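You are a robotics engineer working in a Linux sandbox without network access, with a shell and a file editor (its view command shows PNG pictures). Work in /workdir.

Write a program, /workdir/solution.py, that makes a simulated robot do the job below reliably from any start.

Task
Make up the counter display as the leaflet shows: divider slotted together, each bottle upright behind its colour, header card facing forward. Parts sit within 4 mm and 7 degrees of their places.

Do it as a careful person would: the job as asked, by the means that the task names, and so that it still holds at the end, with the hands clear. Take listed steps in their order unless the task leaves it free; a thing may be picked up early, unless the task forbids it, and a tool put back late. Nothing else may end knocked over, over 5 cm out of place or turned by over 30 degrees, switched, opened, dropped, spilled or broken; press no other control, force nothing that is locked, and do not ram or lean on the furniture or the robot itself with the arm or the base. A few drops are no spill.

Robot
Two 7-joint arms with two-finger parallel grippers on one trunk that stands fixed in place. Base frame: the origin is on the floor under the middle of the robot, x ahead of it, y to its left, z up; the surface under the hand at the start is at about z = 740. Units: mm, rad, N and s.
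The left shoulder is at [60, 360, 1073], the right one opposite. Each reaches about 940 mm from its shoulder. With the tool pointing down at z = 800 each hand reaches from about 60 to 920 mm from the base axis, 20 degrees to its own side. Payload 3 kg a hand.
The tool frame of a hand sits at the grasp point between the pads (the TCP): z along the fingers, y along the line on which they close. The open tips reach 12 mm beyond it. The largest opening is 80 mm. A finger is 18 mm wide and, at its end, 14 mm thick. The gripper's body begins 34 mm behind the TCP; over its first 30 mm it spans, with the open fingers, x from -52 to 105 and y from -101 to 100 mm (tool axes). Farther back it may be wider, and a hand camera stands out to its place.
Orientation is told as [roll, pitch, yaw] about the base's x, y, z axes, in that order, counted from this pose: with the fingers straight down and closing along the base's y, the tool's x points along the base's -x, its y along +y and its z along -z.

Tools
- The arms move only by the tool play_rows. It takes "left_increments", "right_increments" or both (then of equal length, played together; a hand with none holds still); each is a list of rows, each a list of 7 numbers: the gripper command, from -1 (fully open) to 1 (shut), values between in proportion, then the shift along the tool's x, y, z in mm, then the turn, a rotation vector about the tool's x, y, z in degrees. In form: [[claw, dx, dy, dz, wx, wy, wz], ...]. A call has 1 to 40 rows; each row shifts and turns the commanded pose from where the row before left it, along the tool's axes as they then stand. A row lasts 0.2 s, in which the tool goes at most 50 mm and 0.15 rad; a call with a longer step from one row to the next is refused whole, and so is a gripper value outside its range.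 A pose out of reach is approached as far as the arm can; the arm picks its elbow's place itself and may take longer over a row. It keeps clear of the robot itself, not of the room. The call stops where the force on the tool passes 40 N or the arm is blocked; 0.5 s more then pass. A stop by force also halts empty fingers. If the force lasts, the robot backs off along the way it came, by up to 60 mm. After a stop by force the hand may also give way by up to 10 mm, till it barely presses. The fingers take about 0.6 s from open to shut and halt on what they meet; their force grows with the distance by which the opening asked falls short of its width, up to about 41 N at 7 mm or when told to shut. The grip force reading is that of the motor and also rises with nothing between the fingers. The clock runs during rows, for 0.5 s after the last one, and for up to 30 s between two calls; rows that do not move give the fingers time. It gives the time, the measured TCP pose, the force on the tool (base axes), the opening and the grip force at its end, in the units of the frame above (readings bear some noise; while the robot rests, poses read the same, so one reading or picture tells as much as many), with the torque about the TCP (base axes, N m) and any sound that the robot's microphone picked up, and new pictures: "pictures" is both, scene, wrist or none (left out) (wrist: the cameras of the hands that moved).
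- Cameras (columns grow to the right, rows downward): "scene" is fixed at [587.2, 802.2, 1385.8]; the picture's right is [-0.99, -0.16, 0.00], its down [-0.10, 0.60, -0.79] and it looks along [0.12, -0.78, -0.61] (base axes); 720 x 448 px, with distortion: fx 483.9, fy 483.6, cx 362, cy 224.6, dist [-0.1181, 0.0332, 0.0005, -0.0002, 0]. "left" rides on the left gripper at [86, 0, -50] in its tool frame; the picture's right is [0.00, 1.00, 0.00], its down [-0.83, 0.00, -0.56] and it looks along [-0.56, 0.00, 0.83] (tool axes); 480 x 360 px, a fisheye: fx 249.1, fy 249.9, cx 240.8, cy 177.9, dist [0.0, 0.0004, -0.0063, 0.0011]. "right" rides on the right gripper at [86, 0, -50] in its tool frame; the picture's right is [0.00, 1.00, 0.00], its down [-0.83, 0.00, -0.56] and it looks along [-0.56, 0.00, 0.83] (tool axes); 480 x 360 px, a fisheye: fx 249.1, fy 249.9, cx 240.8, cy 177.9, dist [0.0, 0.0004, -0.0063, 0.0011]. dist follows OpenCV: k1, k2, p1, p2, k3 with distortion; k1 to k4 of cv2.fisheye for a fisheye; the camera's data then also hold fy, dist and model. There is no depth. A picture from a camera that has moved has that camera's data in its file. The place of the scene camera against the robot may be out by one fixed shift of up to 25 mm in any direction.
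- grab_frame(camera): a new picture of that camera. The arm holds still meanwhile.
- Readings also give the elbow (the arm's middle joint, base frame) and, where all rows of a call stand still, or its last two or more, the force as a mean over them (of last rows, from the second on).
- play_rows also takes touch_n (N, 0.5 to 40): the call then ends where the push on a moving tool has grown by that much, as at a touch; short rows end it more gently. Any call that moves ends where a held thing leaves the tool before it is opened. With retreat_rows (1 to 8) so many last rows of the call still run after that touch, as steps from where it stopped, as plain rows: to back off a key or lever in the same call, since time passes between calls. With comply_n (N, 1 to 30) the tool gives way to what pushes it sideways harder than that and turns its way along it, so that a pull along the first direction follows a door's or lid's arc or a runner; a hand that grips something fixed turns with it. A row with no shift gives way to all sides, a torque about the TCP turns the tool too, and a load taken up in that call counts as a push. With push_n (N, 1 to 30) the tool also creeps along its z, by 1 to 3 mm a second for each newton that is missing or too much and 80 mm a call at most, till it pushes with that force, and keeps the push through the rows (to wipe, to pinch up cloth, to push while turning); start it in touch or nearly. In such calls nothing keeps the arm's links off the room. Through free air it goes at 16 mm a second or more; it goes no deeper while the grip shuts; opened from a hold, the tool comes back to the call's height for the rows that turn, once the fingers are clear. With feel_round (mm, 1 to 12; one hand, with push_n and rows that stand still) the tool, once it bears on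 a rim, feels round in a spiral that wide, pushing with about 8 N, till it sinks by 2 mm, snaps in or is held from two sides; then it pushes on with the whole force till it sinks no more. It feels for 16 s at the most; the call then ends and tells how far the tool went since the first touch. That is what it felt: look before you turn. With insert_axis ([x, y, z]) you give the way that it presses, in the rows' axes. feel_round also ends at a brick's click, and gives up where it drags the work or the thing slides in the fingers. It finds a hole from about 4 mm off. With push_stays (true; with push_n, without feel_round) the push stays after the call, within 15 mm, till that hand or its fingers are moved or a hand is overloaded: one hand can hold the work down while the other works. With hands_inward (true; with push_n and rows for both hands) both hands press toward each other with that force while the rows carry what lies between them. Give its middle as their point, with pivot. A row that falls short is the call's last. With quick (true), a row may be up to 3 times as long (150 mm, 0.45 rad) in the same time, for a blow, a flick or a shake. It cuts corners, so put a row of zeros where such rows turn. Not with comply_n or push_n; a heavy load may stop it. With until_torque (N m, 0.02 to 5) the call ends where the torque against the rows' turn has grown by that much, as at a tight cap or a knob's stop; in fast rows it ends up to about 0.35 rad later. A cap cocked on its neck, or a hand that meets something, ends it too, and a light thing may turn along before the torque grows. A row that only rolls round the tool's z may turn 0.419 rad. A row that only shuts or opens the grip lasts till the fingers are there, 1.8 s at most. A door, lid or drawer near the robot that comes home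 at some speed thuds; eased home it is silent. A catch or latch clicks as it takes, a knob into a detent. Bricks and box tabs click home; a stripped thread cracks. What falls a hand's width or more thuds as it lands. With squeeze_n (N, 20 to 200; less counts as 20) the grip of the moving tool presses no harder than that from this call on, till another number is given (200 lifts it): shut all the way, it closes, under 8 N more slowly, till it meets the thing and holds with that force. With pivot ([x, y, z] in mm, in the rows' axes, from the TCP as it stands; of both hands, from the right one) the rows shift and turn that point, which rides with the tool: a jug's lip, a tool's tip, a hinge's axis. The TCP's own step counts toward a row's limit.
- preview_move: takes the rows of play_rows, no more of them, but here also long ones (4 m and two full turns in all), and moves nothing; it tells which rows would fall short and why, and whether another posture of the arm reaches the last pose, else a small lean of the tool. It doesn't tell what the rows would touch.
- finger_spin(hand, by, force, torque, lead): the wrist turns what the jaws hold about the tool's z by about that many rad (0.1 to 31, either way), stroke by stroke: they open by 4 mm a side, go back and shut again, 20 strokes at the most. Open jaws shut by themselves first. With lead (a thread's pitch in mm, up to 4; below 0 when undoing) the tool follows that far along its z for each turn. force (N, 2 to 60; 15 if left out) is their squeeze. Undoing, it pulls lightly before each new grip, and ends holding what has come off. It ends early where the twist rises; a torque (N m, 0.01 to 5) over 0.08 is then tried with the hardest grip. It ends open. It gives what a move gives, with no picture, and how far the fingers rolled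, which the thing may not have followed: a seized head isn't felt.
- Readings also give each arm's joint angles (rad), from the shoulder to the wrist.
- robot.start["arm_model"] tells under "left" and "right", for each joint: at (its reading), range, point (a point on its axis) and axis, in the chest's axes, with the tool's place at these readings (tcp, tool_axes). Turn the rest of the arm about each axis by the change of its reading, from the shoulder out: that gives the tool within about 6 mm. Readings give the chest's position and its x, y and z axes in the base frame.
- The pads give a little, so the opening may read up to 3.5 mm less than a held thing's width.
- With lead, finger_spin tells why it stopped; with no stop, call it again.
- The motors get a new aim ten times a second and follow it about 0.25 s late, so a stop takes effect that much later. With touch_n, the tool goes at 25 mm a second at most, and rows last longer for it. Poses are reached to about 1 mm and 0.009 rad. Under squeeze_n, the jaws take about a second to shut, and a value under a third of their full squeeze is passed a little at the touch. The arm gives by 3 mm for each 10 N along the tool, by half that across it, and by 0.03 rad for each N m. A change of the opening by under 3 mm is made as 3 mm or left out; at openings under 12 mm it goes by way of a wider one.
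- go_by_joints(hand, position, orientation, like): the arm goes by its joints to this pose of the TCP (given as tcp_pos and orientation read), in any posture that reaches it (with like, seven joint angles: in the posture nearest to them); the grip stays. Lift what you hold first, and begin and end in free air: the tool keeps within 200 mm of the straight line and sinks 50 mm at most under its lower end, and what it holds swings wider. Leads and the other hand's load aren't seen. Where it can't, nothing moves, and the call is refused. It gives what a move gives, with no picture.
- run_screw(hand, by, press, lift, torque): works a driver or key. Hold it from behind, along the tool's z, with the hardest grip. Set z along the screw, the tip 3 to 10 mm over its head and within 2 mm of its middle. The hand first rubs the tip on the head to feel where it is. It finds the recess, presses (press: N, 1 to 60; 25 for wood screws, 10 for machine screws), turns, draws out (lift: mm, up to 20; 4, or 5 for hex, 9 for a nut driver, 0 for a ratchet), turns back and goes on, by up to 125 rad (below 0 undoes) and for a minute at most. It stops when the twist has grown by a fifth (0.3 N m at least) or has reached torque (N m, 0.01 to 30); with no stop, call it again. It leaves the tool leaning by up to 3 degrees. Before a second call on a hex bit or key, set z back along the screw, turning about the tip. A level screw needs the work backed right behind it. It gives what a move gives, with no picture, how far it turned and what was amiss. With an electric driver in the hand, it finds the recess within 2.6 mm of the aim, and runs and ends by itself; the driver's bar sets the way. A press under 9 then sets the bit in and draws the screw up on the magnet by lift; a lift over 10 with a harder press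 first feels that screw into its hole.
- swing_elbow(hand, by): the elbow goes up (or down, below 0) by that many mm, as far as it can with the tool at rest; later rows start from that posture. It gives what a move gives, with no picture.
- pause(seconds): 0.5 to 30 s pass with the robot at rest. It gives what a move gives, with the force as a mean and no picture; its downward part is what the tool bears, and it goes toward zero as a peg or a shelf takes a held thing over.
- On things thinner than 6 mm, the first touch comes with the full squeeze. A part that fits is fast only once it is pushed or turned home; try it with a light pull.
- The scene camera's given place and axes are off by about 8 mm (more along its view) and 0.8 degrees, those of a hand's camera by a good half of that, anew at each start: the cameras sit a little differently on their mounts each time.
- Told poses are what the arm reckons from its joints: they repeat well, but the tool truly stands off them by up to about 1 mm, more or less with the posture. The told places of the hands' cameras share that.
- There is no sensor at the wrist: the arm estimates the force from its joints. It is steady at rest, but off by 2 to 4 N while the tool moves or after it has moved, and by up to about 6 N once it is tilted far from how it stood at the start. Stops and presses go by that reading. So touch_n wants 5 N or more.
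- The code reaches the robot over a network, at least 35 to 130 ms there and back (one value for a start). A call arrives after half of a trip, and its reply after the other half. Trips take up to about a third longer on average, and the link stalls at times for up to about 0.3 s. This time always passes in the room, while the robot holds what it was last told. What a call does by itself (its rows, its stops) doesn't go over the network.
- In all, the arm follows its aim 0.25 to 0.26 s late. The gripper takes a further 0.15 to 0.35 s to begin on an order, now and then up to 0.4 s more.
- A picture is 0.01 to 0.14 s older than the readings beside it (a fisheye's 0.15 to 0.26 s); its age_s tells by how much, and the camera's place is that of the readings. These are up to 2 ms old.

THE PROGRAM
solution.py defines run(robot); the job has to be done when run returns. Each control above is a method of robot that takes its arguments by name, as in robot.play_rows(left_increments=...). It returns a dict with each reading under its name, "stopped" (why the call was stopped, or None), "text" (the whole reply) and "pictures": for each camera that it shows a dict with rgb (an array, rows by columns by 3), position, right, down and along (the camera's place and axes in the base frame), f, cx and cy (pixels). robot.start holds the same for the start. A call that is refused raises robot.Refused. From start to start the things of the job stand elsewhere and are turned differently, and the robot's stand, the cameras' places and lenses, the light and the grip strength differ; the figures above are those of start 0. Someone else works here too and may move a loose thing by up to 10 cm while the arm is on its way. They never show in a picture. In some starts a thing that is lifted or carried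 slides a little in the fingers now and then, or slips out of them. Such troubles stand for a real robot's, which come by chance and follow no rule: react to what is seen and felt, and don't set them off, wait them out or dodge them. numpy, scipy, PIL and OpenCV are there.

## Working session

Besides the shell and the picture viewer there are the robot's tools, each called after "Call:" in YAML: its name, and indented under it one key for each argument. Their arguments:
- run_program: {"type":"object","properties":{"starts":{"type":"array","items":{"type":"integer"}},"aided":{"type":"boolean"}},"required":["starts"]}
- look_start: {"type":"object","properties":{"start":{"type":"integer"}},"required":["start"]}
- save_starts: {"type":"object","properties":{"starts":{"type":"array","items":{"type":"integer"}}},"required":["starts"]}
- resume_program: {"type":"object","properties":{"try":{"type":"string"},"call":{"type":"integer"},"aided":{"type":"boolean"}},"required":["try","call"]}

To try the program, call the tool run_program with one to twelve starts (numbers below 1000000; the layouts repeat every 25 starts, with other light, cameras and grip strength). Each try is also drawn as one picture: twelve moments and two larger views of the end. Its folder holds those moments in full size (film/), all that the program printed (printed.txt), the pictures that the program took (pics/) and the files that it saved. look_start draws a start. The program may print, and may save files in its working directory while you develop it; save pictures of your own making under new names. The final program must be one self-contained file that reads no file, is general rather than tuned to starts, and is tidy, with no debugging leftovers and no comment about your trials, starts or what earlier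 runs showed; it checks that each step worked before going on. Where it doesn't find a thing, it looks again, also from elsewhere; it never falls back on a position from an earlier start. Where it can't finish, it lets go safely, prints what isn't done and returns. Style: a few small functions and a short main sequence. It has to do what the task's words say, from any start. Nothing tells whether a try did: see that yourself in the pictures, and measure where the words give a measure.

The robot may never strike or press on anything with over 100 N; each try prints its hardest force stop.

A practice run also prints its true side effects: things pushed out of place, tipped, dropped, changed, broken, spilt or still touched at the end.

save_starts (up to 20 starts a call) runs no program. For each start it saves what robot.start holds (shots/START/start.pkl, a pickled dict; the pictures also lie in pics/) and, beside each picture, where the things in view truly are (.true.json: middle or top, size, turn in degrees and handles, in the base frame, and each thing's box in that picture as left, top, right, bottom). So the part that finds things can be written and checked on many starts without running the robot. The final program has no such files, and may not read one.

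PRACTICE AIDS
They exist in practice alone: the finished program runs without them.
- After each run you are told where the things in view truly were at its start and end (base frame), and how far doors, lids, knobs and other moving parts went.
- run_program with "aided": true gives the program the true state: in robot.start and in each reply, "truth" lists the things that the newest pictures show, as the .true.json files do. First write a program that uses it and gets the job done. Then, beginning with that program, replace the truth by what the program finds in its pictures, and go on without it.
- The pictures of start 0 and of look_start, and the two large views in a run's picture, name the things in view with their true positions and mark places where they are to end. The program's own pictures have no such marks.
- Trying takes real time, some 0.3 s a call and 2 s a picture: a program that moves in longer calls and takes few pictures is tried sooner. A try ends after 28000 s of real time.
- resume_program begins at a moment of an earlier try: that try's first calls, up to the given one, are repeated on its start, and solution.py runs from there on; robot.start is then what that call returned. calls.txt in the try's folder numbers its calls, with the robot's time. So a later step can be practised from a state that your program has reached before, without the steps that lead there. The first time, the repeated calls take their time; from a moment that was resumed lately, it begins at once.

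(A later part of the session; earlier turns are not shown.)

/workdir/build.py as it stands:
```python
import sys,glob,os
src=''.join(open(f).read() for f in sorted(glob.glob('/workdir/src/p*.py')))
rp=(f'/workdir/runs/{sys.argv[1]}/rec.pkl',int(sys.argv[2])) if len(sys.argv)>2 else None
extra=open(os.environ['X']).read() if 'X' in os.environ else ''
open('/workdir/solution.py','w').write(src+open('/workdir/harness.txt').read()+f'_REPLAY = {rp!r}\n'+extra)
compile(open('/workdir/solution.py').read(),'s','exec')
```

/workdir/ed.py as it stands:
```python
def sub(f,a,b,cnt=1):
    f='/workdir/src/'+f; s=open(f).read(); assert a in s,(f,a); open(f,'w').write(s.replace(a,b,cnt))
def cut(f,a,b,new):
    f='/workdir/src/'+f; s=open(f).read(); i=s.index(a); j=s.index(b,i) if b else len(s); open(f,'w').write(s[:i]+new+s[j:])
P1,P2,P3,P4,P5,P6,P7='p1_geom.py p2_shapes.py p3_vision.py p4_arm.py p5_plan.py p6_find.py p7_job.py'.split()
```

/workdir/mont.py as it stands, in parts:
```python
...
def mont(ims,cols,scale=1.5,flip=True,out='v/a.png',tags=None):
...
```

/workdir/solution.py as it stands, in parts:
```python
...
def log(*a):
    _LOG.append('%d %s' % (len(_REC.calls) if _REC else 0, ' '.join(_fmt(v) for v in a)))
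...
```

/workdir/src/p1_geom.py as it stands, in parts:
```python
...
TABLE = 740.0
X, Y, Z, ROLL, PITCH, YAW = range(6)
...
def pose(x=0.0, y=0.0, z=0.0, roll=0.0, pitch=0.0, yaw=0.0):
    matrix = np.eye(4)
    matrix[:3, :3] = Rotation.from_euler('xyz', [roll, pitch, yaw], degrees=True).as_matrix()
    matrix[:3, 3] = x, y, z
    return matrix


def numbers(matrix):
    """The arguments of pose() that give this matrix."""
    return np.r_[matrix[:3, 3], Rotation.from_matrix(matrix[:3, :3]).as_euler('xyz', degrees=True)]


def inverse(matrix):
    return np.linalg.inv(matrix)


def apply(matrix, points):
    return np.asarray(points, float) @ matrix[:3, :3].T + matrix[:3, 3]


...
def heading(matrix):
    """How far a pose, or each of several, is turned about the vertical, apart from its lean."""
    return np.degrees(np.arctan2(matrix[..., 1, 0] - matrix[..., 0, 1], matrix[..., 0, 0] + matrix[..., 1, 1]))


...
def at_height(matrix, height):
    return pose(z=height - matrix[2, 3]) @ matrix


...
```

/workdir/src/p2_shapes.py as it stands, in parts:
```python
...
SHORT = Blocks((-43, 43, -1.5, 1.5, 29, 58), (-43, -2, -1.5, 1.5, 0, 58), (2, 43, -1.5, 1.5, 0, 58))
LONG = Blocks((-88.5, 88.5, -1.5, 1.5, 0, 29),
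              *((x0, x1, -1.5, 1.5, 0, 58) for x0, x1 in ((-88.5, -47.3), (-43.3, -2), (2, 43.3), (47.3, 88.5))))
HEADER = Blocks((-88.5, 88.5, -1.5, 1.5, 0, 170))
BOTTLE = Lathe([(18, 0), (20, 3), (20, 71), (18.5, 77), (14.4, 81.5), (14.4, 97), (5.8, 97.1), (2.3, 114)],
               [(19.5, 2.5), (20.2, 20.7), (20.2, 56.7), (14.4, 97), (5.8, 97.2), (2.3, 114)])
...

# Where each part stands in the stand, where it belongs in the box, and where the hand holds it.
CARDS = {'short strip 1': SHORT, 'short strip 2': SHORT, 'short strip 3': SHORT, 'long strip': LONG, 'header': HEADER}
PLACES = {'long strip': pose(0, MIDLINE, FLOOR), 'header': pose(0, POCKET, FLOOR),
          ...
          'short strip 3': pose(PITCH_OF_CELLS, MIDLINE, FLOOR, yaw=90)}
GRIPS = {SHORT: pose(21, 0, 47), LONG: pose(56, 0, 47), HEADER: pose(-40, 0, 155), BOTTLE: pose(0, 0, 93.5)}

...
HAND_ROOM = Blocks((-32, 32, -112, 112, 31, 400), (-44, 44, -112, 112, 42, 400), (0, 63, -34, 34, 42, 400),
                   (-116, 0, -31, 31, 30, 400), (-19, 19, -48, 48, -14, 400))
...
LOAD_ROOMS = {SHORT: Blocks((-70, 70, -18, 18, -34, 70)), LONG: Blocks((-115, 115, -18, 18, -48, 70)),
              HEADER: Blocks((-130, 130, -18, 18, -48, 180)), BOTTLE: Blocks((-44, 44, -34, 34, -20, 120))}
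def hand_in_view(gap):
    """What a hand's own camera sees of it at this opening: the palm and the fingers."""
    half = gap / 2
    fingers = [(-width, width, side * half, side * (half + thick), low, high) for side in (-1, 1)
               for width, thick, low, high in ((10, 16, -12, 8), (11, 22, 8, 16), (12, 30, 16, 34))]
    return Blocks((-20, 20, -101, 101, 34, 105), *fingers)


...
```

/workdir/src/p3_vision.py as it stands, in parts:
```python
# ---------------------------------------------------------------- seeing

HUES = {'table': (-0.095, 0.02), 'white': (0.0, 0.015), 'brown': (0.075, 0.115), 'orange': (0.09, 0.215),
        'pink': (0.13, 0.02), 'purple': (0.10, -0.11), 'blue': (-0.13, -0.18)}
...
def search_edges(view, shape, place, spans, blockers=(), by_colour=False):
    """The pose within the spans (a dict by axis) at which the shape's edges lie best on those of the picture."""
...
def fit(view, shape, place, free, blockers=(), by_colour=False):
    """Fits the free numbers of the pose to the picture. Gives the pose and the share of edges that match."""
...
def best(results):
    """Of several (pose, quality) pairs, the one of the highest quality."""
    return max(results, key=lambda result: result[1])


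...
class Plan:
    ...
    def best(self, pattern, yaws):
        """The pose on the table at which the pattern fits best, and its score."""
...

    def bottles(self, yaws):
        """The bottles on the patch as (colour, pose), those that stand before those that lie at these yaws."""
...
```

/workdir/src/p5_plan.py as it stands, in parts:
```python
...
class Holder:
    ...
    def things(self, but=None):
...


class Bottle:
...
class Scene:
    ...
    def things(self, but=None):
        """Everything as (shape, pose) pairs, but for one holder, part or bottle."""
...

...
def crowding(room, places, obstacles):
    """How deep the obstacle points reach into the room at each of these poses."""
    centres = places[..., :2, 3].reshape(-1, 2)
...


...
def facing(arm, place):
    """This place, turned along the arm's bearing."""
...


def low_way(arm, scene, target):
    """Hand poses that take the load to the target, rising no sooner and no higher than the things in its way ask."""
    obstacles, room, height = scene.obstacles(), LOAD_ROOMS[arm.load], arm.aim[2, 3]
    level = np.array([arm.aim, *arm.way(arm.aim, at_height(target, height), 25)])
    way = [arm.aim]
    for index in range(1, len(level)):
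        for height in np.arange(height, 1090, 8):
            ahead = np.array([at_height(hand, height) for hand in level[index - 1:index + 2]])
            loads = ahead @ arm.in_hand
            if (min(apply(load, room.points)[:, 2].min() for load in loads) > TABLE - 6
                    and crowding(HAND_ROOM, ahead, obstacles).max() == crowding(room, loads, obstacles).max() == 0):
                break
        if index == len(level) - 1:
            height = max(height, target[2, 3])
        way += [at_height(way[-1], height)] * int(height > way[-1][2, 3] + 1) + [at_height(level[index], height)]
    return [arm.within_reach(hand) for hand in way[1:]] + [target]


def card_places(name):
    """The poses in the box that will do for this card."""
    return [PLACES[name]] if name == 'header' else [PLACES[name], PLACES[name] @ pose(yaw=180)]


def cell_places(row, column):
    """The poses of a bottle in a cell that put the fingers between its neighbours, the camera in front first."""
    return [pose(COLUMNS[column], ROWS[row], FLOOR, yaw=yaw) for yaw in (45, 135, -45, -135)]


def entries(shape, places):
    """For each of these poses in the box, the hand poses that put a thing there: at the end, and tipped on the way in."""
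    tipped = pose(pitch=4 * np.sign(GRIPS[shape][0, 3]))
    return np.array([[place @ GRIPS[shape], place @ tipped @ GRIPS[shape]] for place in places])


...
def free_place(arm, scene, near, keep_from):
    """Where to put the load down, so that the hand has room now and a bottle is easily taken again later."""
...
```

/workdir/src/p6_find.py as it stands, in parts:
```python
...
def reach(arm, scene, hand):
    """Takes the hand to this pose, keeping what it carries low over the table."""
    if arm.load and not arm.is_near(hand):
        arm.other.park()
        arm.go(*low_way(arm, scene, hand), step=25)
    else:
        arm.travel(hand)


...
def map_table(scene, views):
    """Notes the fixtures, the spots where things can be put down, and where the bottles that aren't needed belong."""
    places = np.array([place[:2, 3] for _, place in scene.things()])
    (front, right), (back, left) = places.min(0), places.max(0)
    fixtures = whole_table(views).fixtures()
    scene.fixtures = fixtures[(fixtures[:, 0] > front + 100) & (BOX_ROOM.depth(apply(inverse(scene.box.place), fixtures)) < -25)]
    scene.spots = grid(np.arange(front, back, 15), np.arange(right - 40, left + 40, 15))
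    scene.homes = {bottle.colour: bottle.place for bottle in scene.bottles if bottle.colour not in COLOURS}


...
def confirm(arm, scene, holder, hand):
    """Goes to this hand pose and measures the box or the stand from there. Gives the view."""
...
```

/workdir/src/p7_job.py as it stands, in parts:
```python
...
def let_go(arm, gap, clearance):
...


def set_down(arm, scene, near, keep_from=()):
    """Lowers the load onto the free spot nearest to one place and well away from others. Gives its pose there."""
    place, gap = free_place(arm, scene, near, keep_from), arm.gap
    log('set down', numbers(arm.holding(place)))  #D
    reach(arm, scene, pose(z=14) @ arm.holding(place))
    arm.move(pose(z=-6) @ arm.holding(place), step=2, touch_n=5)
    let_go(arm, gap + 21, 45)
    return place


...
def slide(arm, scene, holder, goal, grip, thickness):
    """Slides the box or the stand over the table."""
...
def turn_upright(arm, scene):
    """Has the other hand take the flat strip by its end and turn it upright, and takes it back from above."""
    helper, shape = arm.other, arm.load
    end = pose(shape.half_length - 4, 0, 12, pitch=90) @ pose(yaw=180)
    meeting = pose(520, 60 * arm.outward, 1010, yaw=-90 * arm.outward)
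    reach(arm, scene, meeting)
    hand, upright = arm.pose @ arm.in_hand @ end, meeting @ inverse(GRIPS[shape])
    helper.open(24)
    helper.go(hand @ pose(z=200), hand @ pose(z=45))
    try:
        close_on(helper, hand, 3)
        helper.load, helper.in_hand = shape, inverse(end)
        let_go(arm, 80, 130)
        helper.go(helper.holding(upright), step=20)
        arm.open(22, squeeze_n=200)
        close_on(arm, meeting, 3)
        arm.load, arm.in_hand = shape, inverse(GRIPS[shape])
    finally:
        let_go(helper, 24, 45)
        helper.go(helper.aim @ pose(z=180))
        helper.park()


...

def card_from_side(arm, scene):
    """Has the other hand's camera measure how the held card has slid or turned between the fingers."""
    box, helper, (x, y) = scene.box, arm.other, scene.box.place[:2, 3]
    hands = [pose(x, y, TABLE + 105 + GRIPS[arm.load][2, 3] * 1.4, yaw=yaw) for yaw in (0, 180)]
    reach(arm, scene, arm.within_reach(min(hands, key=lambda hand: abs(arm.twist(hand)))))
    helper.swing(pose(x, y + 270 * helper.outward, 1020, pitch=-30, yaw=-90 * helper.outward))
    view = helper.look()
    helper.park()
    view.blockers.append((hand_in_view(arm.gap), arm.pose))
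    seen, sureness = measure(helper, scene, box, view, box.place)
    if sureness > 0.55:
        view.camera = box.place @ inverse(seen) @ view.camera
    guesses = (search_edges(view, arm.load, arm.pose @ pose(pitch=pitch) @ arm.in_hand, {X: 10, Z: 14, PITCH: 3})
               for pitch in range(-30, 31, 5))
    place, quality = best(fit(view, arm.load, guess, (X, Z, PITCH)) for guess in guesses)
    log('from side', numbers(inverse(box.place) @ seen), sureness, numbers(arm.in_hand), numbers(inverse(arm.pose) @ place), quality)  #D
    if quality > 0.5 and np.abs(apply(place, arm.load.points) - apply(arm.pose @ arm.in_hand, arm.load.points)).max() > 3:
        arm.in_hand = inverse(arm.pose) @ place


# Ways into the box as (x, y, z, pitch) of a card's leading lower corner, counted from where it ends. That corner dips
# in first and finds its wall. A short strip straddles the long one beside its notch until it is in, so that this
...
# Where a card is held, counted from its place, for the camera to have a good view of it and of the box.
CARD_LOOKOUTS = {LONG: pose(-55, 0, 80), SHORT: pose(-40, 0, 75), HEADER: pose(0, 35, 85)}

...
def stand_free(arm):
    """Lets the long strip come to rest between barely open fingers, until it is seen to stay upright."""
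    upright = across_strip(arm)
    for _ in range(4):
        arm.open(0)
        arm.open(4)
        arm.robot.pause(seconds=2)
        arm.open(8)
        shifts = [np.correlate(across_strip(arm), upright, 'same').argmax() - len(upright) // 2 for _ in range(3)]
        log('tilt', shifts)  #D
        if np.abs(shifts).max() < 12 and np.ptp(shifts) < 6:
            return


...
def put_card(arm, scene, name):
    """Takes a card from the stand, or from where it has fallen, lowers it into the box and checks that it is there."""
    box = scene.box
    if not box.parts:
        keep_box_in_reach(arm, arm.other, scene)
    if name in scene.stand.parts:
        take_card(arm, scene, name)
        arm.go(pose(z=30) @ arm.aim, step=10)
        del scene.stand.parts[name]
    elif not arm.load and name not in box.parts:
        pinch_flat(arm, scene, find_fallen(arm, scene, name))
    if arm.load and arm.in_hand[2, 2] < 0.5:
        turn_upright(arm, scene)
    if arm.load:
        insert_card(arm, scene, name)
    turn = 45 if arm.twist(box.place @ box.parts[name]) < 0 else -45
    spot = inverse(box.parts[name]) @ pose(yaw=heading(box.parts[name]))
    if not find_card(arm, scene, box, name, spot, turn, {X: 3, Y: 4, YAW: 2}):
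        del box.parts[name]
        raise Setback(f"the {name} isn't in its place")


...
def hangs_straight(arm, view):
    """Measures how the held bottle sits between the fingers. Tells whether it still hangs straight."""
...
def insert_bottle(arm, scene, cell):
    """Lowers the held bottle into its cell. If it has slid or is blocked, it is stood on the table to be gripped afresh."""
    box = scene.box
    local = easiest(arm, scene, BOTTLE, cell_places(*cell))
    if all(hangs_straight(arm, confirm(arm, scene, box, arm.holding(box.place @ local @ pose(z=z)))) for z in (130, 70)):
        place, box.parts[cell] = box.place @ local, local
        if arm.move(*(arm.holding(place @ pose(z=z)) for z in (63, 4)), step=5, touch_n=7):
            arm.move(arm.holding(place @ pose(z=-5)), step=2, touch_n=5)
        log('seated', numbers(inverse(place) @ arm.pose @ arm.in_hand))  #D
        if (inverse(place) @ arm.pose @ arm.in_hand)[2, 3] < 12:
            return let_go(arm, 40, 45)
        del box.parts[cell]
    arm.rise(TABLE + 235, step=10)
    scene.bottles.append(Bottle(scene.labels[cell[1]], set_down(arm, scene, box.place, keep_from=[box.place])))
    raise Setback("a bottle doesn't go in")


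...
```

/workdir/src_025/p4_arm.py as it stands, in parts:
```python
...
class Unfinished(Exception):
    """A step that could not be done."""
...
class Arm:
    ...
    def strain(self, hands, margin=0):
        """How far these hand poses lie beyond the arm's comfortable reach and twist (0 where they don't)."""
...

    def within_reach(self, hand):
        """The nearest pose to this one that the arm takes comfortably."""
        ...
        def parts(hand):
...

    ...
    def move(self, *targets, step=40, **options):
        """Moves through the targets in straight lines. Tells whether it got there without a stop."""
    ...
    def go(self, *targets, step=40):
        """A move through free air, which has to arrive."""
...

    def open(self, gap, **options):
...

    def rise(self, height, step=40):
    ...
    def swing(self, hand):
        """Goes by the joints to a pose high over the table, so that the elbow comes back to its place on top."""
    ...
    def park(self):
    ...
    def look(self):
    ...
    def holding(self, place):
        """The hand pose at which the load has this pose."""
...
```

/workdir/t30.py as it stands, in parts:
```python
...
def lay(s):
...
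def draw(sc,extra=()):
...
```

View /workdir/v/a.png

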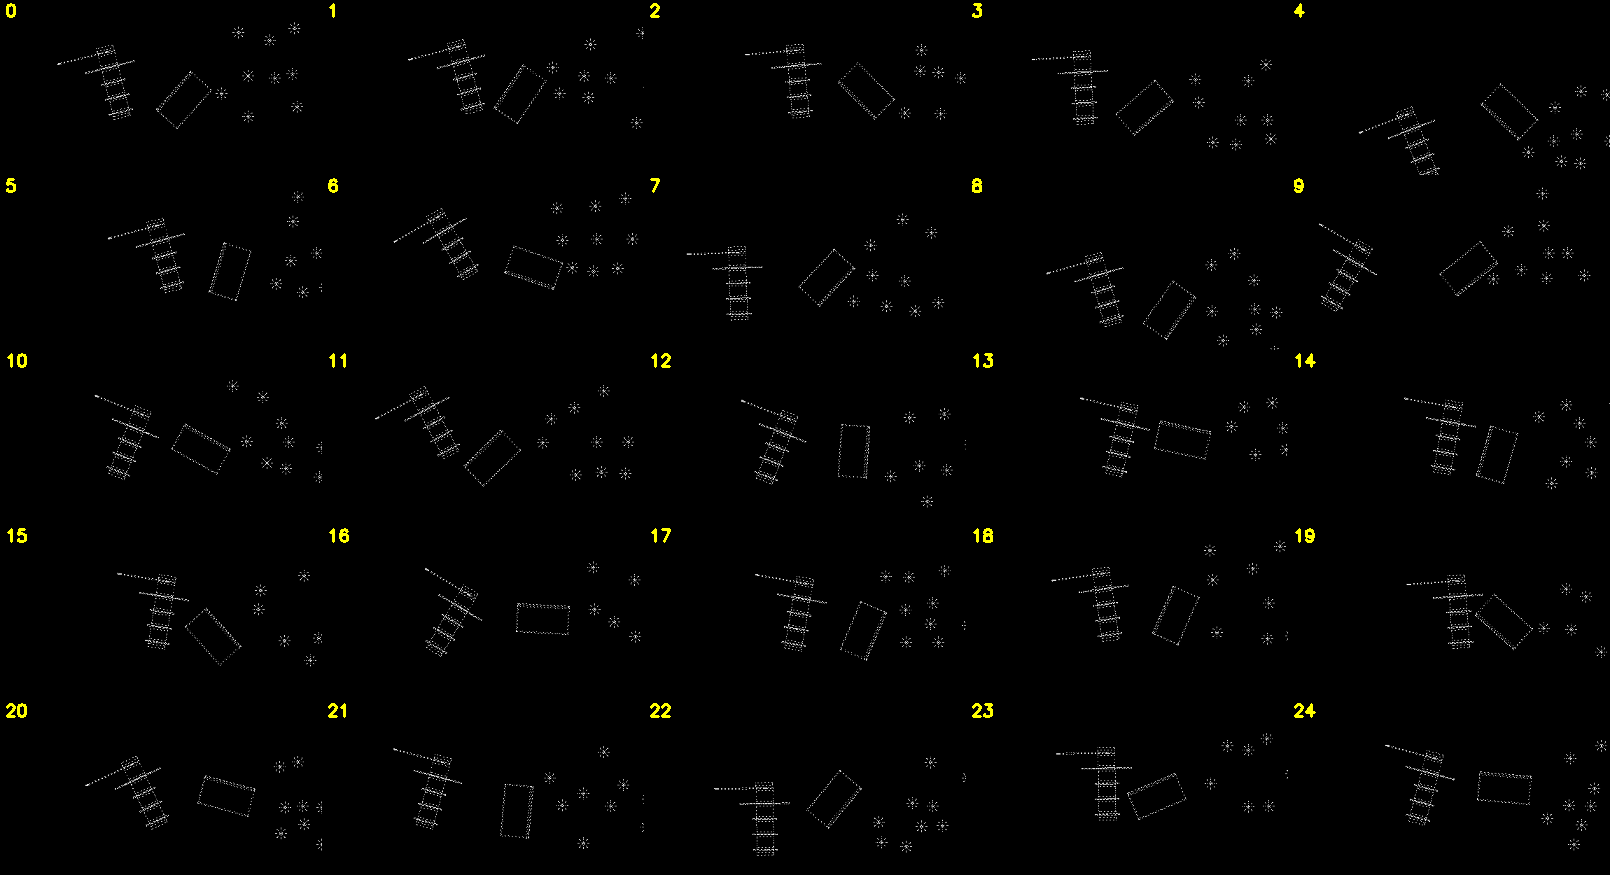

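```bash
cd /workdir && rm -rf src_026 && cp -r src src_026 && cat > e4.py <<'EOF'
from ed import *
sub(P2,"GRIPS = {SHORT: pose(21, 0, 47), LONG: pose(56, 0, 47), HEADER: pose(-40, 0, 155), BOTTLE","GRIPS = {SHORT: pose(21, 0, 32), LONG: pose(56, 0, 32), HEADER: pose(-40, 0, 143), BOTTLE")
sub(P2,"and where the hand holds it.","and where the hand holds it.\n# Cards are held deep between the fingers, so that they aren't lost if they slide.")
cut(P5,"def low_way(","def card_places(",'''def low_way(arm, scene, target):
    """Hand poses that take the load to above the target, rising no sooner and no higher than the things in its way ask."""
    obstacles, room, height = scene.obstacles(), LOAD_ROOMS[arm.load], arm.aim[2, 3]
    level, way = np.array([arm.aim, *arm.way(arm.aim, at_height(target, height), 25)]), []
    for index in range(1, len(level)):
        for needed in np.arange(height, 1090, 8):
            ahead = np.array([at_height(hand, needed) for hand in level[index - 1:index + 2]])
            loads = ahead @ arm.in_hand
            if (min(apply(load, room.points)[:, 2].min() for load in loads) > TABLE - 6
                    and crowding(HAND_ROOM, ahead, obstacles).max() == crowding(room, loads, obstacles).max() == 0):
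                break
        if index == len(level) - 1:
            needed = max(needed, target[2, 3])
        if needed > height + 1:
            way += [at_height(level[index - 1], each) for each in (height, needed)[index == 1:]]
            height = needed
    return [arm.within_reach(hand) for hand in (*way, at_height(level[-1], height))]


def side_view(arm, scene):
    """The hand over the nearest open table, and a pose from which the other hand's camera faces the card in it."""
    helper, shape = arm.other, arm.load
    lack = shape.half_length + 75 - KDTree(scene.obstacles()[:, :2]).query(scene.spots)[0]
    costs = np.linalg.norm(scene.spots - (arm.aim @ arm.in_hand)[:2, 3], axis=1) + 3 * np.maximum(lack, 0)
    for spot in scene.spots[costs.argsort()]:
        sight = facing(helper, pose(*spot, TABLE))
        hand, eye = sight @ pose(yaw=-100) @ GRIPS[shape], sight @ pose(-250, 0, 260, pitch=-30)
        if arm.strain(hand) == helper.strain(eye) == 0:
            return hand, eye
    raise Unfinished('there is no open spot that both arms reach')


''')
sub(P5,"tipped = pose(pitch=4 * np.sign(GRIPS[shape][0, 3]))","tipped = pose(z=30, pitch=4 * np.sign(GRIPS[shape][0, 3]))")
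sub(P6,"        arm.go(*low_way(arm, scene, hand), step=25)","        arm.go(*low_way(arm, scene, hand), hand, step=25)")
sub(P6,"np.arange(right - 40, left + 40, 15)","np.arange(right - 40, left + 170, 15)")
cut(P7,"def set_down(","\n\n# ------",'''def touch_down(arm, scene, near, keep_from=()):
    """Lowers the load onto the free spot nearest to one place and well away from others. Gives its pose there."""
    place = free_place(arm, scene, near, keep_from)
    log('set down', numbers(arm.holding(place)))  #D
    reach(arm, scene, pose(z=40 if arm.load in CARDS.values() else 14) @ arm.holding(place))
    arm.move(pose(z=-6) @ arm.holding(place), step=4, touch_n=5)
    return place


def set_down(arm, scene, near, keep_from=()):
    place = touch_down(arm, scene, near, keep_from)
    let_go(arm, arm.gap + 21, 45)
    return place
''')
sub(P7,"    hand, upright = arm.pose @ arm.in_hand @ end, meeting @ inverse(GRIPS[shape])\n","    hand, in_hand = arm.pose @ arm.in_hand @ end, inverse(GRIPS[shape] @ pose(z=12))\n")
sub(P7,"helper.go(helper.holding(upright), step=20)","helper.go(helper.holding(meeting @ in_hand), step=20)")
sub(P7,"arm.load, arm.in_hand = shape, inverse(GRIPS[shape])\n    finally","arm.load, arm.in_hand = shape, in_hand\n    finally")
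cut(P7,"def card_from_side(","# Ways into the box",'''def has_slid(arm, scene):
    """Has the other hand's camera measure, over open table, how the held card sits between the fingers."""
    helper, shape, (hand, eye) = arm.other, arm.load, side_view(arm, scene)
    helper.park()
    way = low_way(arm, scene, at_height(hand, TABLE) @ pose(yaw=heading(arm.aim) - heading(hand)))
    arm.go(*way)
    arm.go(*low_way(arm, scene, hand))
    helper.swing(eye)
    view = helper.look()
    helper.park()
    view.blockers += [(hand_in_view(arm.gap), arm.pose), *scene.things()]
    held = arm.pose @ arm.in_hand
    fits = [fit(view, shape, search_edges(view, shape, arm.pose @ pose(pitch=pitch) @ arm.in_hand, {X: 24, Z: 24, PITCH: 4}),
                (X, Z, PITCH)) for pitch in range(-90, 91, 6)]
    place, quality = best(fits)
    stays = fit(view, shape, search_edges(view, shape, held, {X: 4, Z: 4, PITCH: 2}), (X, Z, PITCH))
    log('from side', numbers(inverse(held) @ place)[[0, 2, 4]], quality, 'near', numbers(inverse(held) @ stays[0])[[0, 2, 4]], stays[1])  #D
    if stays[1] > quality - 0.08:
        place = stays[0]
    if quality < 0.4 or np.abs(apply(place, shape.points) - apply(held, shape.points)).max() < 6:
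        return False
    arm.in_hand = inverse(arm.pose) @ place
    return True


def grip_afresh(arm, scene):
    """Stands a card that has slid on the table, between barely open fingers, and takes it in the proper way again."""
    pitch, shape = np.degrees(np.arctan2(arm.in_hand[0, 2], arm.in_hand[2, 2])), arm.load
    arm.in_hand = pose(pitch=np.clip(pitch, -55, 55) - pitch) @ arm.in_hand
    place = touch_down(arm, scene, arm.pose @ arm.in_hand)
    arm.open(8)
    arm.move(place @ GRIPS[shape], step=4, touch_n=8)
    arm.in_hand = inverse(arm.aim) @ place
    arm.open(0)


''')
sub(P7,"CARD_LOOKOUTS = {LONG: pose(-55, 0, 80), SHORT: pose(-40, 0, 75), HEADER: pose(0, 35, 85)}","CARD_LOOKOUTS = {LONG: pose(-55, 0, 95), SHORT: pose(-40, 0, 90), HEADER: pose(0, 35, 95)}")
sub(P7,"""        card_from_side(arm, scene)
""","""        for _ in range(4):
            if not has_slid(arm, scene):
                break
            grip_afresh(arm, scene)
""")
sub(P7,"""        arm.go(pose(z=30) @ arm.aim, step=10)
""","")
EOF
python e4.py && python build.py && cat > t31.py <<'EOF'
from t30 import *
import time
ims=[]
for s in range(25):
    sc,l,r=lay(s); ex=[]; out=[]
    for k,name in enumerate(('long strip','short strip 1','short strip 2','short strip 3','header')):
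        sh=CARDS[name]; l.load=sh; l.in_hand=inverse(GRIPS[sh]); l.aim=l.pose=sc.stand.place@sc.stand.parts.pop(name)@GRIPS[sh]
        hand,eye=side_view(l,sc); a0=l.aim
        w=low_way(l,sc,at_height(hand,740)@pose(yaw=heading(l.aim)-heading(hand))); l.aim=w[-1]; w2=low_way(l,sc,hand)
        ex.append((apply(hand@l.in_hand,sh.points),[(255,0,0),(0,255,0),(0,255,255),(255,255,0),(255,0,255)][k]))
        out.append('%3d/%3d/%3d'%(np.linalg.norm((hand-a0)[:2,3]),(w[-1]@l.in_hand)[2,3]-740,(w2[-1]@l.in_hand)[2,3]-740))
    if s%3==0: print(s,*out)
    ims.append(draw(sc,ex))
mont(ims,5,0.7,True,'v/a.png',list(range(25)))
EOF
python t31.py
```

```text
0 234/120/120 162/ 64/ 64 151/ 64/ 64 154/120/120 126/ 74/ 74
3 144/ 80/ 80 158/ 64/ 64 155/ 64/ 64 152/120/120  66/ 74/ 74
6 182/120/120 184/104/104 163/ 64/ 64 151/120/120 104/ 74/ 74
9 267/232/232 243/104/104 200/104/104 164/120/120 235/ 74/ 74
12 242/120/120 138/ 64/ 64 163/ 64/ 64 159/120/120 129/ 74/ 74
15 193/120/120 155/ 64/ 64 156/ 64/ 64 149/120/120 101/ 74/ 74
18 218/120/120 162/ 64/ 64 154/ 64/ 64 150/120/120  96/ 74/ 74
21 214/120/120 141/ 64/ 64 156/ 64/ 64 161/120/120 162/ 74/ 74
24 210/120/120 142/ 64/ 64 161/ 64/ 64 160/120/120 111/ 74/ 74
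```

View /workdir/v/a.png

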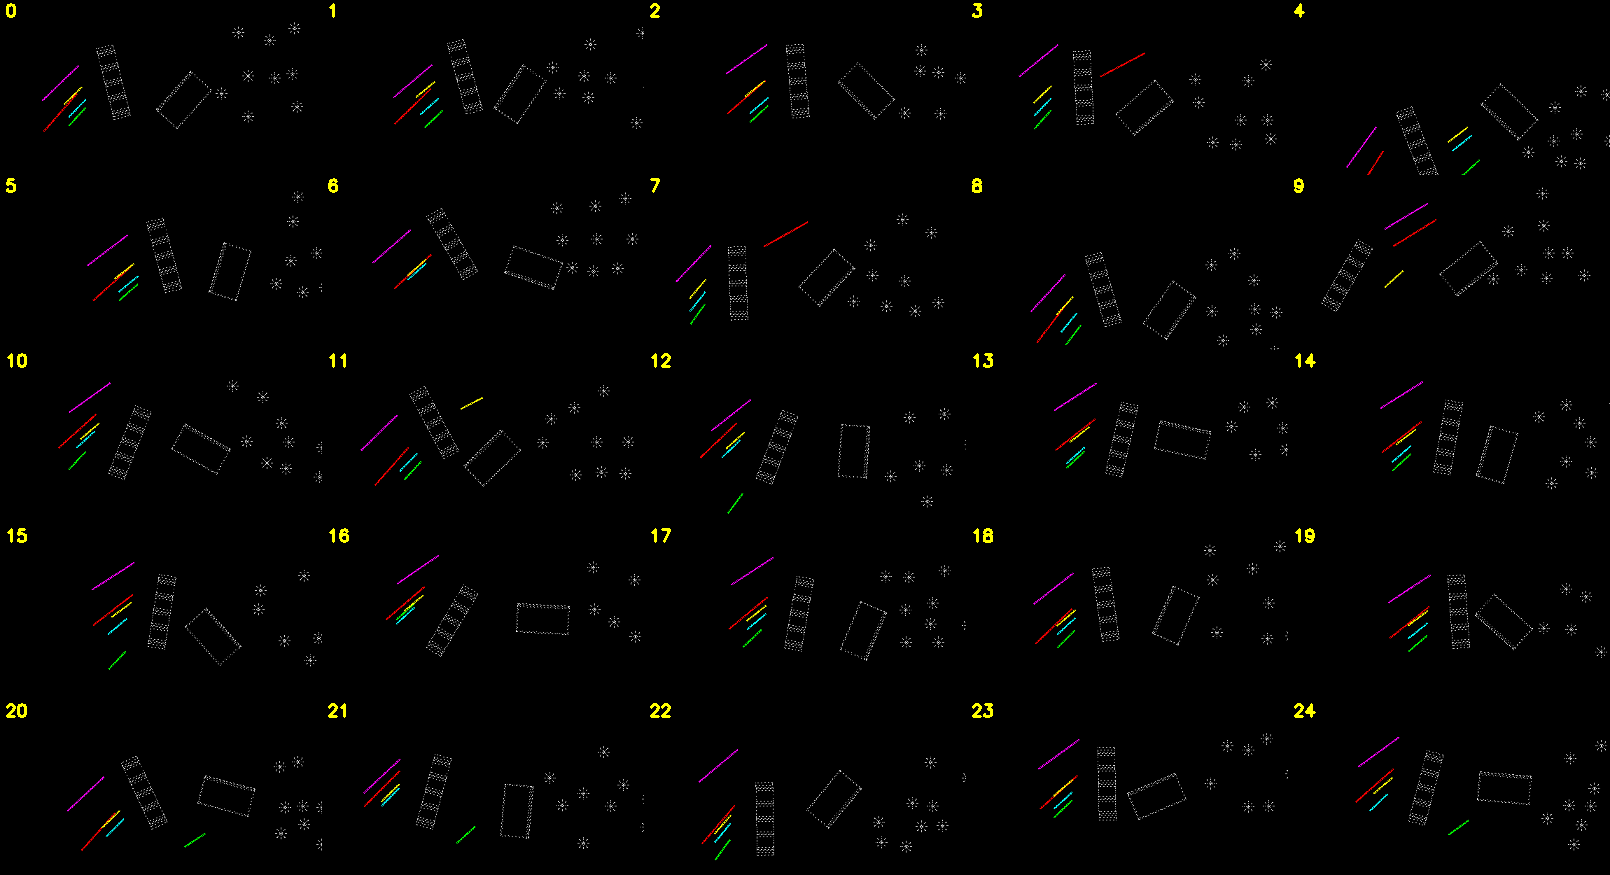

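```bash
cd /workdir && grep -h "bottle free" runs/025*/log.txt | tr -d '[]' | awk '{print $4,$6,$8,$10}' | python -c "
import sys,numpy as np
A=np.loadtxt(sys.stdin); np.set_printoptions(suppress=True,precision=1,linewidth=200)
print(len(A)); print(np.percentile(A,[1,5,50,95,99],axis=0)); print(A[(abs(A[:,1])>4)|(abs(A[:,2])>5)].tolist())"
```

```text
141
[[-4.8 -8.9 -4.3  0.6]
 [-3.9 -5.5  0.   0.6]
 [-0.6 -0.4  1.1  0.7]
 [ 1.8  2.1  3.9  0.8]
 [ 6.2  4.1  5.1  0.8]]
[[1.8, -4.3, 0.1, 0.57], [-3.9, -9.5, 1.8, 0.64], [-1.0, -4.9, 3.0, 0.73], [-0.3, -5.5, 2.0, 0.75], [0.5, -6.0, 2.3, 0.8], [-2.7, 4.4, 1.2, 0.67], [5.9, -9.1, -3.4, 0.69], [-1.2, -6.3, 1.9, 0.66], [-3.3, -5.5, 1.6, 0.65], [-2.1, -1.0, 5.3, 0.63], [5.0, -8.7, -3.2, 0.73], [-29.1, 7.4, 16.1, 0.33], [6.4, -7.7, -4.1, 0.6]]
```

```bash
cd /workdir && cat > e4.py <<'EOF'
from ed import *
sub(P5,"""    lack = shape.half_length + 75 - KDTree(scene.obstacles()[:, :2]).query(scene.spots)[0]
""","""    room = np.minimum(KDTree(scene.obstacles()[:, :2]).query(scene.spots)[0], scene.spots[:, 0] - scene.spots[0, 0] + 80)
    lack = shape.half_length + 75 - room
""")
sub(P7,"""    if all(hangs_straight(arm, confirm(arm, scene, box, arm.holding(box.place @ local @ pose(z=z)))) for z in (130, 70)):
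""","""    views = (confirm(arm, scene, box, arm.holding(box.place @ local @ pose(z=z))) for z in (130, 70))
    arm.rise(TABLE + GRIPS[BOTTLE][2, 3] + 15)
    if hangs_straight(arm, arm.look()) and all(hangs_straight(arm, view) for view in views):
""")
sub(P7,"""    arm.rise(TABLE + 235, step=10)
    scene.bottles.append(Bottle(scene.labels[cell[1]], set_down(arm, scene, box.place, keep_from=[box.place])))
""","""        arm.rise(TABLE + 235, step=10)
    scene.bottles.append(Bottle(scene.labels[cell[1]], set_down(arm, scene, arm.pose, keep_from=[box.place])))
""")
EOF
python e4.py && python build.py
```

```text
(no output)
```

Call:
run_program:
  starts: [9,7,3,21]
  aided: true

```text
start 9: the program ran to its end; ended at 511 s after 306 calls; force stops 4, the hardest at 48 N; side effects: none; picture: runs/031_start9/film.png
truly, at the start (base frame, mm): counter box middle [760.0, 134.0, 771.0], turned 174.0 degrees; long divider strip middle [875.0, 406.0, 777.0], turned -120.0 degrees; short divider strip middle [732.0, 490.0, 777.0], turned -120.0 degrees; short divider strip middle [780.0, 462.0, 777.0], turned -120.0 degrees; short divider strip middle [827.0, 434.0, 777.0], turned -120.0 degrees; header card middle [921.0, 379.0, 833.0], turned -120.0 degrees; blue display bottle middle [633.0, 16.0, 797.0], turned -139.0 degrees; white display bottle middle [637.0, -173.0, 797.0], turned -44.0 degrees; pink display bottle middle [646.0, -308.0, 797.0], turned -82.0 degrees; orange display bottle middle [665.0, -83.0, 797.0], turned -128.0 degrees; blue display bottle middle [725.0, -249.0, 797.0], turned -94.0 degrees; white display bottle middle [804.0, -37.0, 797.0], turned -72.0 degrees; orange display bottle middle [824.0, -164.0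, 797.0], turned -142.0 degrees; pink display bottle middle [938.0, -160.0, 797.0], turned -90.0 degrees; purple display bottle middle [725.0, -182.0, 797.0], turned -67.0 degrees; strip stand middle [827.0, 434.0, 752.0], turned -120.0 degrees
truly, at the end (base frame, mm): counter box middle [827.0, 233.0, 771.0], turned -106.0 degrees; long divider strip middle [747.0, 279.0, 776.0], turned -168.0 degrees; short divider strip middle [549.0, 596.0, 777.0], turned -120.0 degrees; short divider strip middle [597.0, 568.0, 777.0], turned -121.0 degrees; short divider strip middle [644.0, 540.0, 777.0], turned -120.0 degrees; header card middle [782.0, 559.0, 830.0], turned -120.0 degrees; blue display bottle middle [754.0, -119.0, 797.0], turned -153.0 degrees; white display bottle middle [637.0, -173.0, 797.0], turned -44.0 degrees; pink display bottle middle [646.0, -308.0, 797.0], turned -82.0 degrees; orange display bottle middle [665.0, -83.0, 797.0], turned -128.0 degrees; blue display bottle middle [725.0, -249.0, 797.0], turned -94.0 degrees; white display bottle middle [804.0, -37.0, 797.0], turned -72.0 degrees; orange display bottle middle [824.0, -164.0, 797.0], turned -142.0 degrees; pink display bottle middle [938.0, -160.0, 797.0], turned -90.0 degrees; strip stand middle [644.0, 540.0, 752.0], turned -120.0 degrees
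Stopped: the left arm is held up.
Stopped: a grip missed.
Not in the display: the short strip 1, the short strip 2, the short strip 3, the long strip, the header, 8 of the bottles.

start 7: the program ran to its end; ended at 867 s after 580 calls; force stops 0; side effects: none; picture: runs/031_start7/film.png
truly, at the start (base frame, mm): counter box middle [758.0, 187.0, 771.0], turned 167.0 degrees; long divider strip middle [673.0, 416.0, 777.0], turned -88.0 degrees; short divider strip middle [508.0, 410.0, 777.0], turned -88.0 degrees; short divider strip middle [563.0, 412.0, 777.0], turned -88.0 degrees; short divider strip middle [618.0, 414.0, 777.0], turned -88.0 degrees; header card middle [726.0, 418.0, 833.0], turned -88.0 degrees; blue display bottle middle [553.0, 0.0, 797.0], turned -122.0 degrees; white display bottle middle [536.0, -116.0, 797.0], turned -101.0 degrees; pink display bottle middle [548.0, -302.0, 797.0], turned 48.0 degrees; orange display bottle middle [647.0, -67.0, 797.0], turned -113.0 degrees; blue display bottle middle [519.0, -219.0, 797.0], turned -74.0 degrees; white display bottle middle [754.0, -60.0, 797.0], turned -109.0 degrees; orange display bottle middle [845.0, -174.0, 797.0], turned -104.0 degrees; pink display bottle middle [798.0, -277.0, 797.0], turned -59.0 degrees; purple display bottle middle [625.0, -182.0, 797.0], turned -67.0 degrees; strip stand middle [618.0, 414.0, 752.0], turned -88.0 degrees
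truly, at the end (base frame, mm): counter box middle [636.0, 81.0, 771.0], turned 139.0 degrees; long divider strip middle [639.0, 84.0, 773.0], turned -41.0 degrees; short divider strip middle [639.0, 83.0, 773.0], turned -132.0 degrees; short divider strip middle [673.0, 54.0, 773.0], turned -130.0 degrees; short divider strip middle [605.0, 114.0, 773.0], turned -131.0 degrees; header card middle [607.0, 48.0, 829.0], turned 139.0 degrees; blue display bottle middle [573.0, 113.0, 801.0], turned 25.0 degrees; white display bottle middle [670.0, 85.0, 801.0], turned 55.0 degrees; pink display bottle middle [704.0, 57.0, 801.0], turned -136.0 degrees; orange display bottle middle [607.0, 83.0, 801.0], turned 44.0 degrees; blue display bottle middle [603.0, 147.0, 801.0], turned 92.0 degrees; white display bottle middle [639.0, 51.0, 801.0], turned 51.0 degrees; orange display bottle middle [637.0, 117.0, 801.0], turned 66.0 degrees; pink display bottle middle [674.0, 22.0, 801.0], turned 118.0 degrees; strip stand middle [614.0, 414.0, 752.0], turned -88.0 degrees
The display is made up.

start 3: the program ran to its end; ended at 496 s after 305 calls; force stops 0; side effects: none; picture: runs/031_start3/film.png
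truly, at the start (base frame, mm): counter box middle [620.0, 122.0, 771.0], turned 101.0 degrees; long divider strip middle [747.0, 333.0, 777.0], turned -87.0 degrees; short divider strip middle [582.0, 324.0, 777.0], turned -87.0 degrees; short divider strip middle [637.0, 327.0, 777.0], turned -87.0 degrees; short divider strip middle [692.0, 330.0, 777.0], turned -87.0 degrees; header card middle [800.0, 336.0, 833.0], turned -87.0 degrees; blue display bottle middle [496.0, -132.0, 797.0], turned -148.0 degrees; white display bottle middle [488.0, -215.0, 797.0], turned -98.0 degrees; pink display bottle middle [509.0, -339.0, 797.0], turned -86.0 degrees; orange display bottle middle [639.0, -82.0, 797.0], turned -100.0 degrees; blue display bottle middle [575.0, -327.0, 797.0], turned -89.0 degrees; white display bottle middle [720.0, -70.0, 797.0], turned -100.0 degrees; orange display bottle middle [715.0, -258.0, 797.0], turned -112.0 degrees; pink display bottle middle [774.0, -321.0, 797.0], turned -95.0 degrees; purple display bottle middle [575.0, -232.0, 797.0], turned -67.0 degrees; strip stand middle [692.0, 330.0, 752.0], turned -87.0 degrees
truly, at the end (base frame, mm): counter box middle [643.0, 82.0, 771.0], turned 128.0 degrees; long divider strip middle [662.0, 98.0, 765.0], turned -52.0 degrees; short divider strip middle [506.0, 255.0, 769.0], turned -131.0 degrees; short divider strip middle [635.0, 327.0, 777.0], turned -87.0 degrees; short divider strip middle [690.0, 330.0, 777.0], turned -87.0 degrees; header card middle [795.0, 422.0, 830.0], turned -87.0 degrees; blue display bottle middle [496.0, -132.0, 797.0], turned -148.0 degrees; white display bottle middle [488.0, -215.0, 797.0], turned -98.0 degrees; pink display bottle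 middle [509.0, -339.0, 797.0], turned -86.0 degrees; orange display bottle middle [639.0, -82.0, 797.0], turned -100.0 degrees; blue display bottle middle [575.0, -327.0, 797.0], turned -89.0 degrees; white display bottle middle [720.0, -70.0, 797.0], turned -100.0 degrees; orange display bottle middle [715.0, -258.0, 797.0], turned -112.0 degrees; pink display bottle middle [774.0, -321.0, 797.0], turned -95.0 degrees; purple display bottle middle [575.0, -232.0, 797.0], turned -67.0 degrees
Stopped: the long strip doesn't stand.
Not in the display: the short strip 1, the short strip 2, the short strip 3, the header, 8 of the bottles.

start 21: the program ran to its end; ended at 406 s after 257 calls; force stops 0; side effects: none; picture: runs/031_start21/film.png
truly, at the start (base frame, mm): counter box middle [608.0, 54.0, 771.0], turned 175.0 degrees; long divider strip middle [769.0, 326.0, 777.0], turned -105.0 degrees; short divider strip middle [610.0, 368.0, 777.0], turned -105.0 degrees; short divider strip middle [663.0, 354.0, 777.0], turned -105.0 degrees; short divider strip middle [716.0, 340.0, 777.0], turned -105.0 degrees; header card middle [821.0, 312.0, 833.0], turned -105.0 degrees; blue display bottle middle [629.0, -108.0, 797.0], turned -100.0 degrees; white display bottle middle [493.0, -184.0, 797.0], turned -81.0 degrees; pink display bottle middle [550.0, -408.0, 797.0], turned -25.0 degrees; orange display bottle middle [727.0, -63.0, 797.0], turned 91.0 degrees; blue display bottle middle [650.0, -414.0, 797.0], turned -113.0 degrees; white display bottle middle [670.0, -183.0, 797.0], turned -56.0 degrees; orange display bottle middle [819.0, -257.0, 797.0], turned -130.0 degrees; pink display bottle middle [702.0, -327.0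, 797.0], turned 105.0 degrees; purple display bottle middle [625.0, -282.0, 797.0], turned -67.0 degrees; strip stand middle [716.0, 340.0, 752.0], turned -105.0 degrees
truly, at the end (base frame, mm): counter box middle [597.0, 27.0, 771.0], turned 167.0 degrees; long divider strip middle [597.0, 31.0, 773.0], turned 167.0 degrees; short divider strip middle [598.0, 32.0, 773.0], turned -102.0 degrees; short divider strip middle [724.0, 243.0, 741.0], turned -179.0 degrees; short divider strip middle [714.0, 341.0, 777.0], turned -105.0 degrees; header card middle [843.0, 397.0, 830.0], turned -105.0 degrees; blue display bottle middle [629.0, -108.0, 797.0], turned -100.0 degrees; white display bottle middle [493.0, -184.0, 797.0], turned -81.0 degrees; pink display bottle middle [550.0, -408.0, 797.0], turned -25.0 degrees; orange display bottle middle [727.0, -63.0, 797.0], turned 91.0 degrees; blue display bottle middle [650.0, -414.0, 797.0], turned -113.0 degrees; white display bottle middle [670.0, -183.0, 797.0], turned -56.0 degrees; orange display bottle middle [819.0, -257.0, 797.0], turned -130.0 degrees; pink display bottle middle [702.0, -327.0, 797.0], turned 105.0 degrees; purple display bottle middle [625.0, -282.0, 797.0], turned -67.0 degrees
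Stopped: the left arm is held up.
Stopped: the left arm is held up.
Not in the display: the short strip 2, the short strip 3, the header, 8 of the bottles.
```

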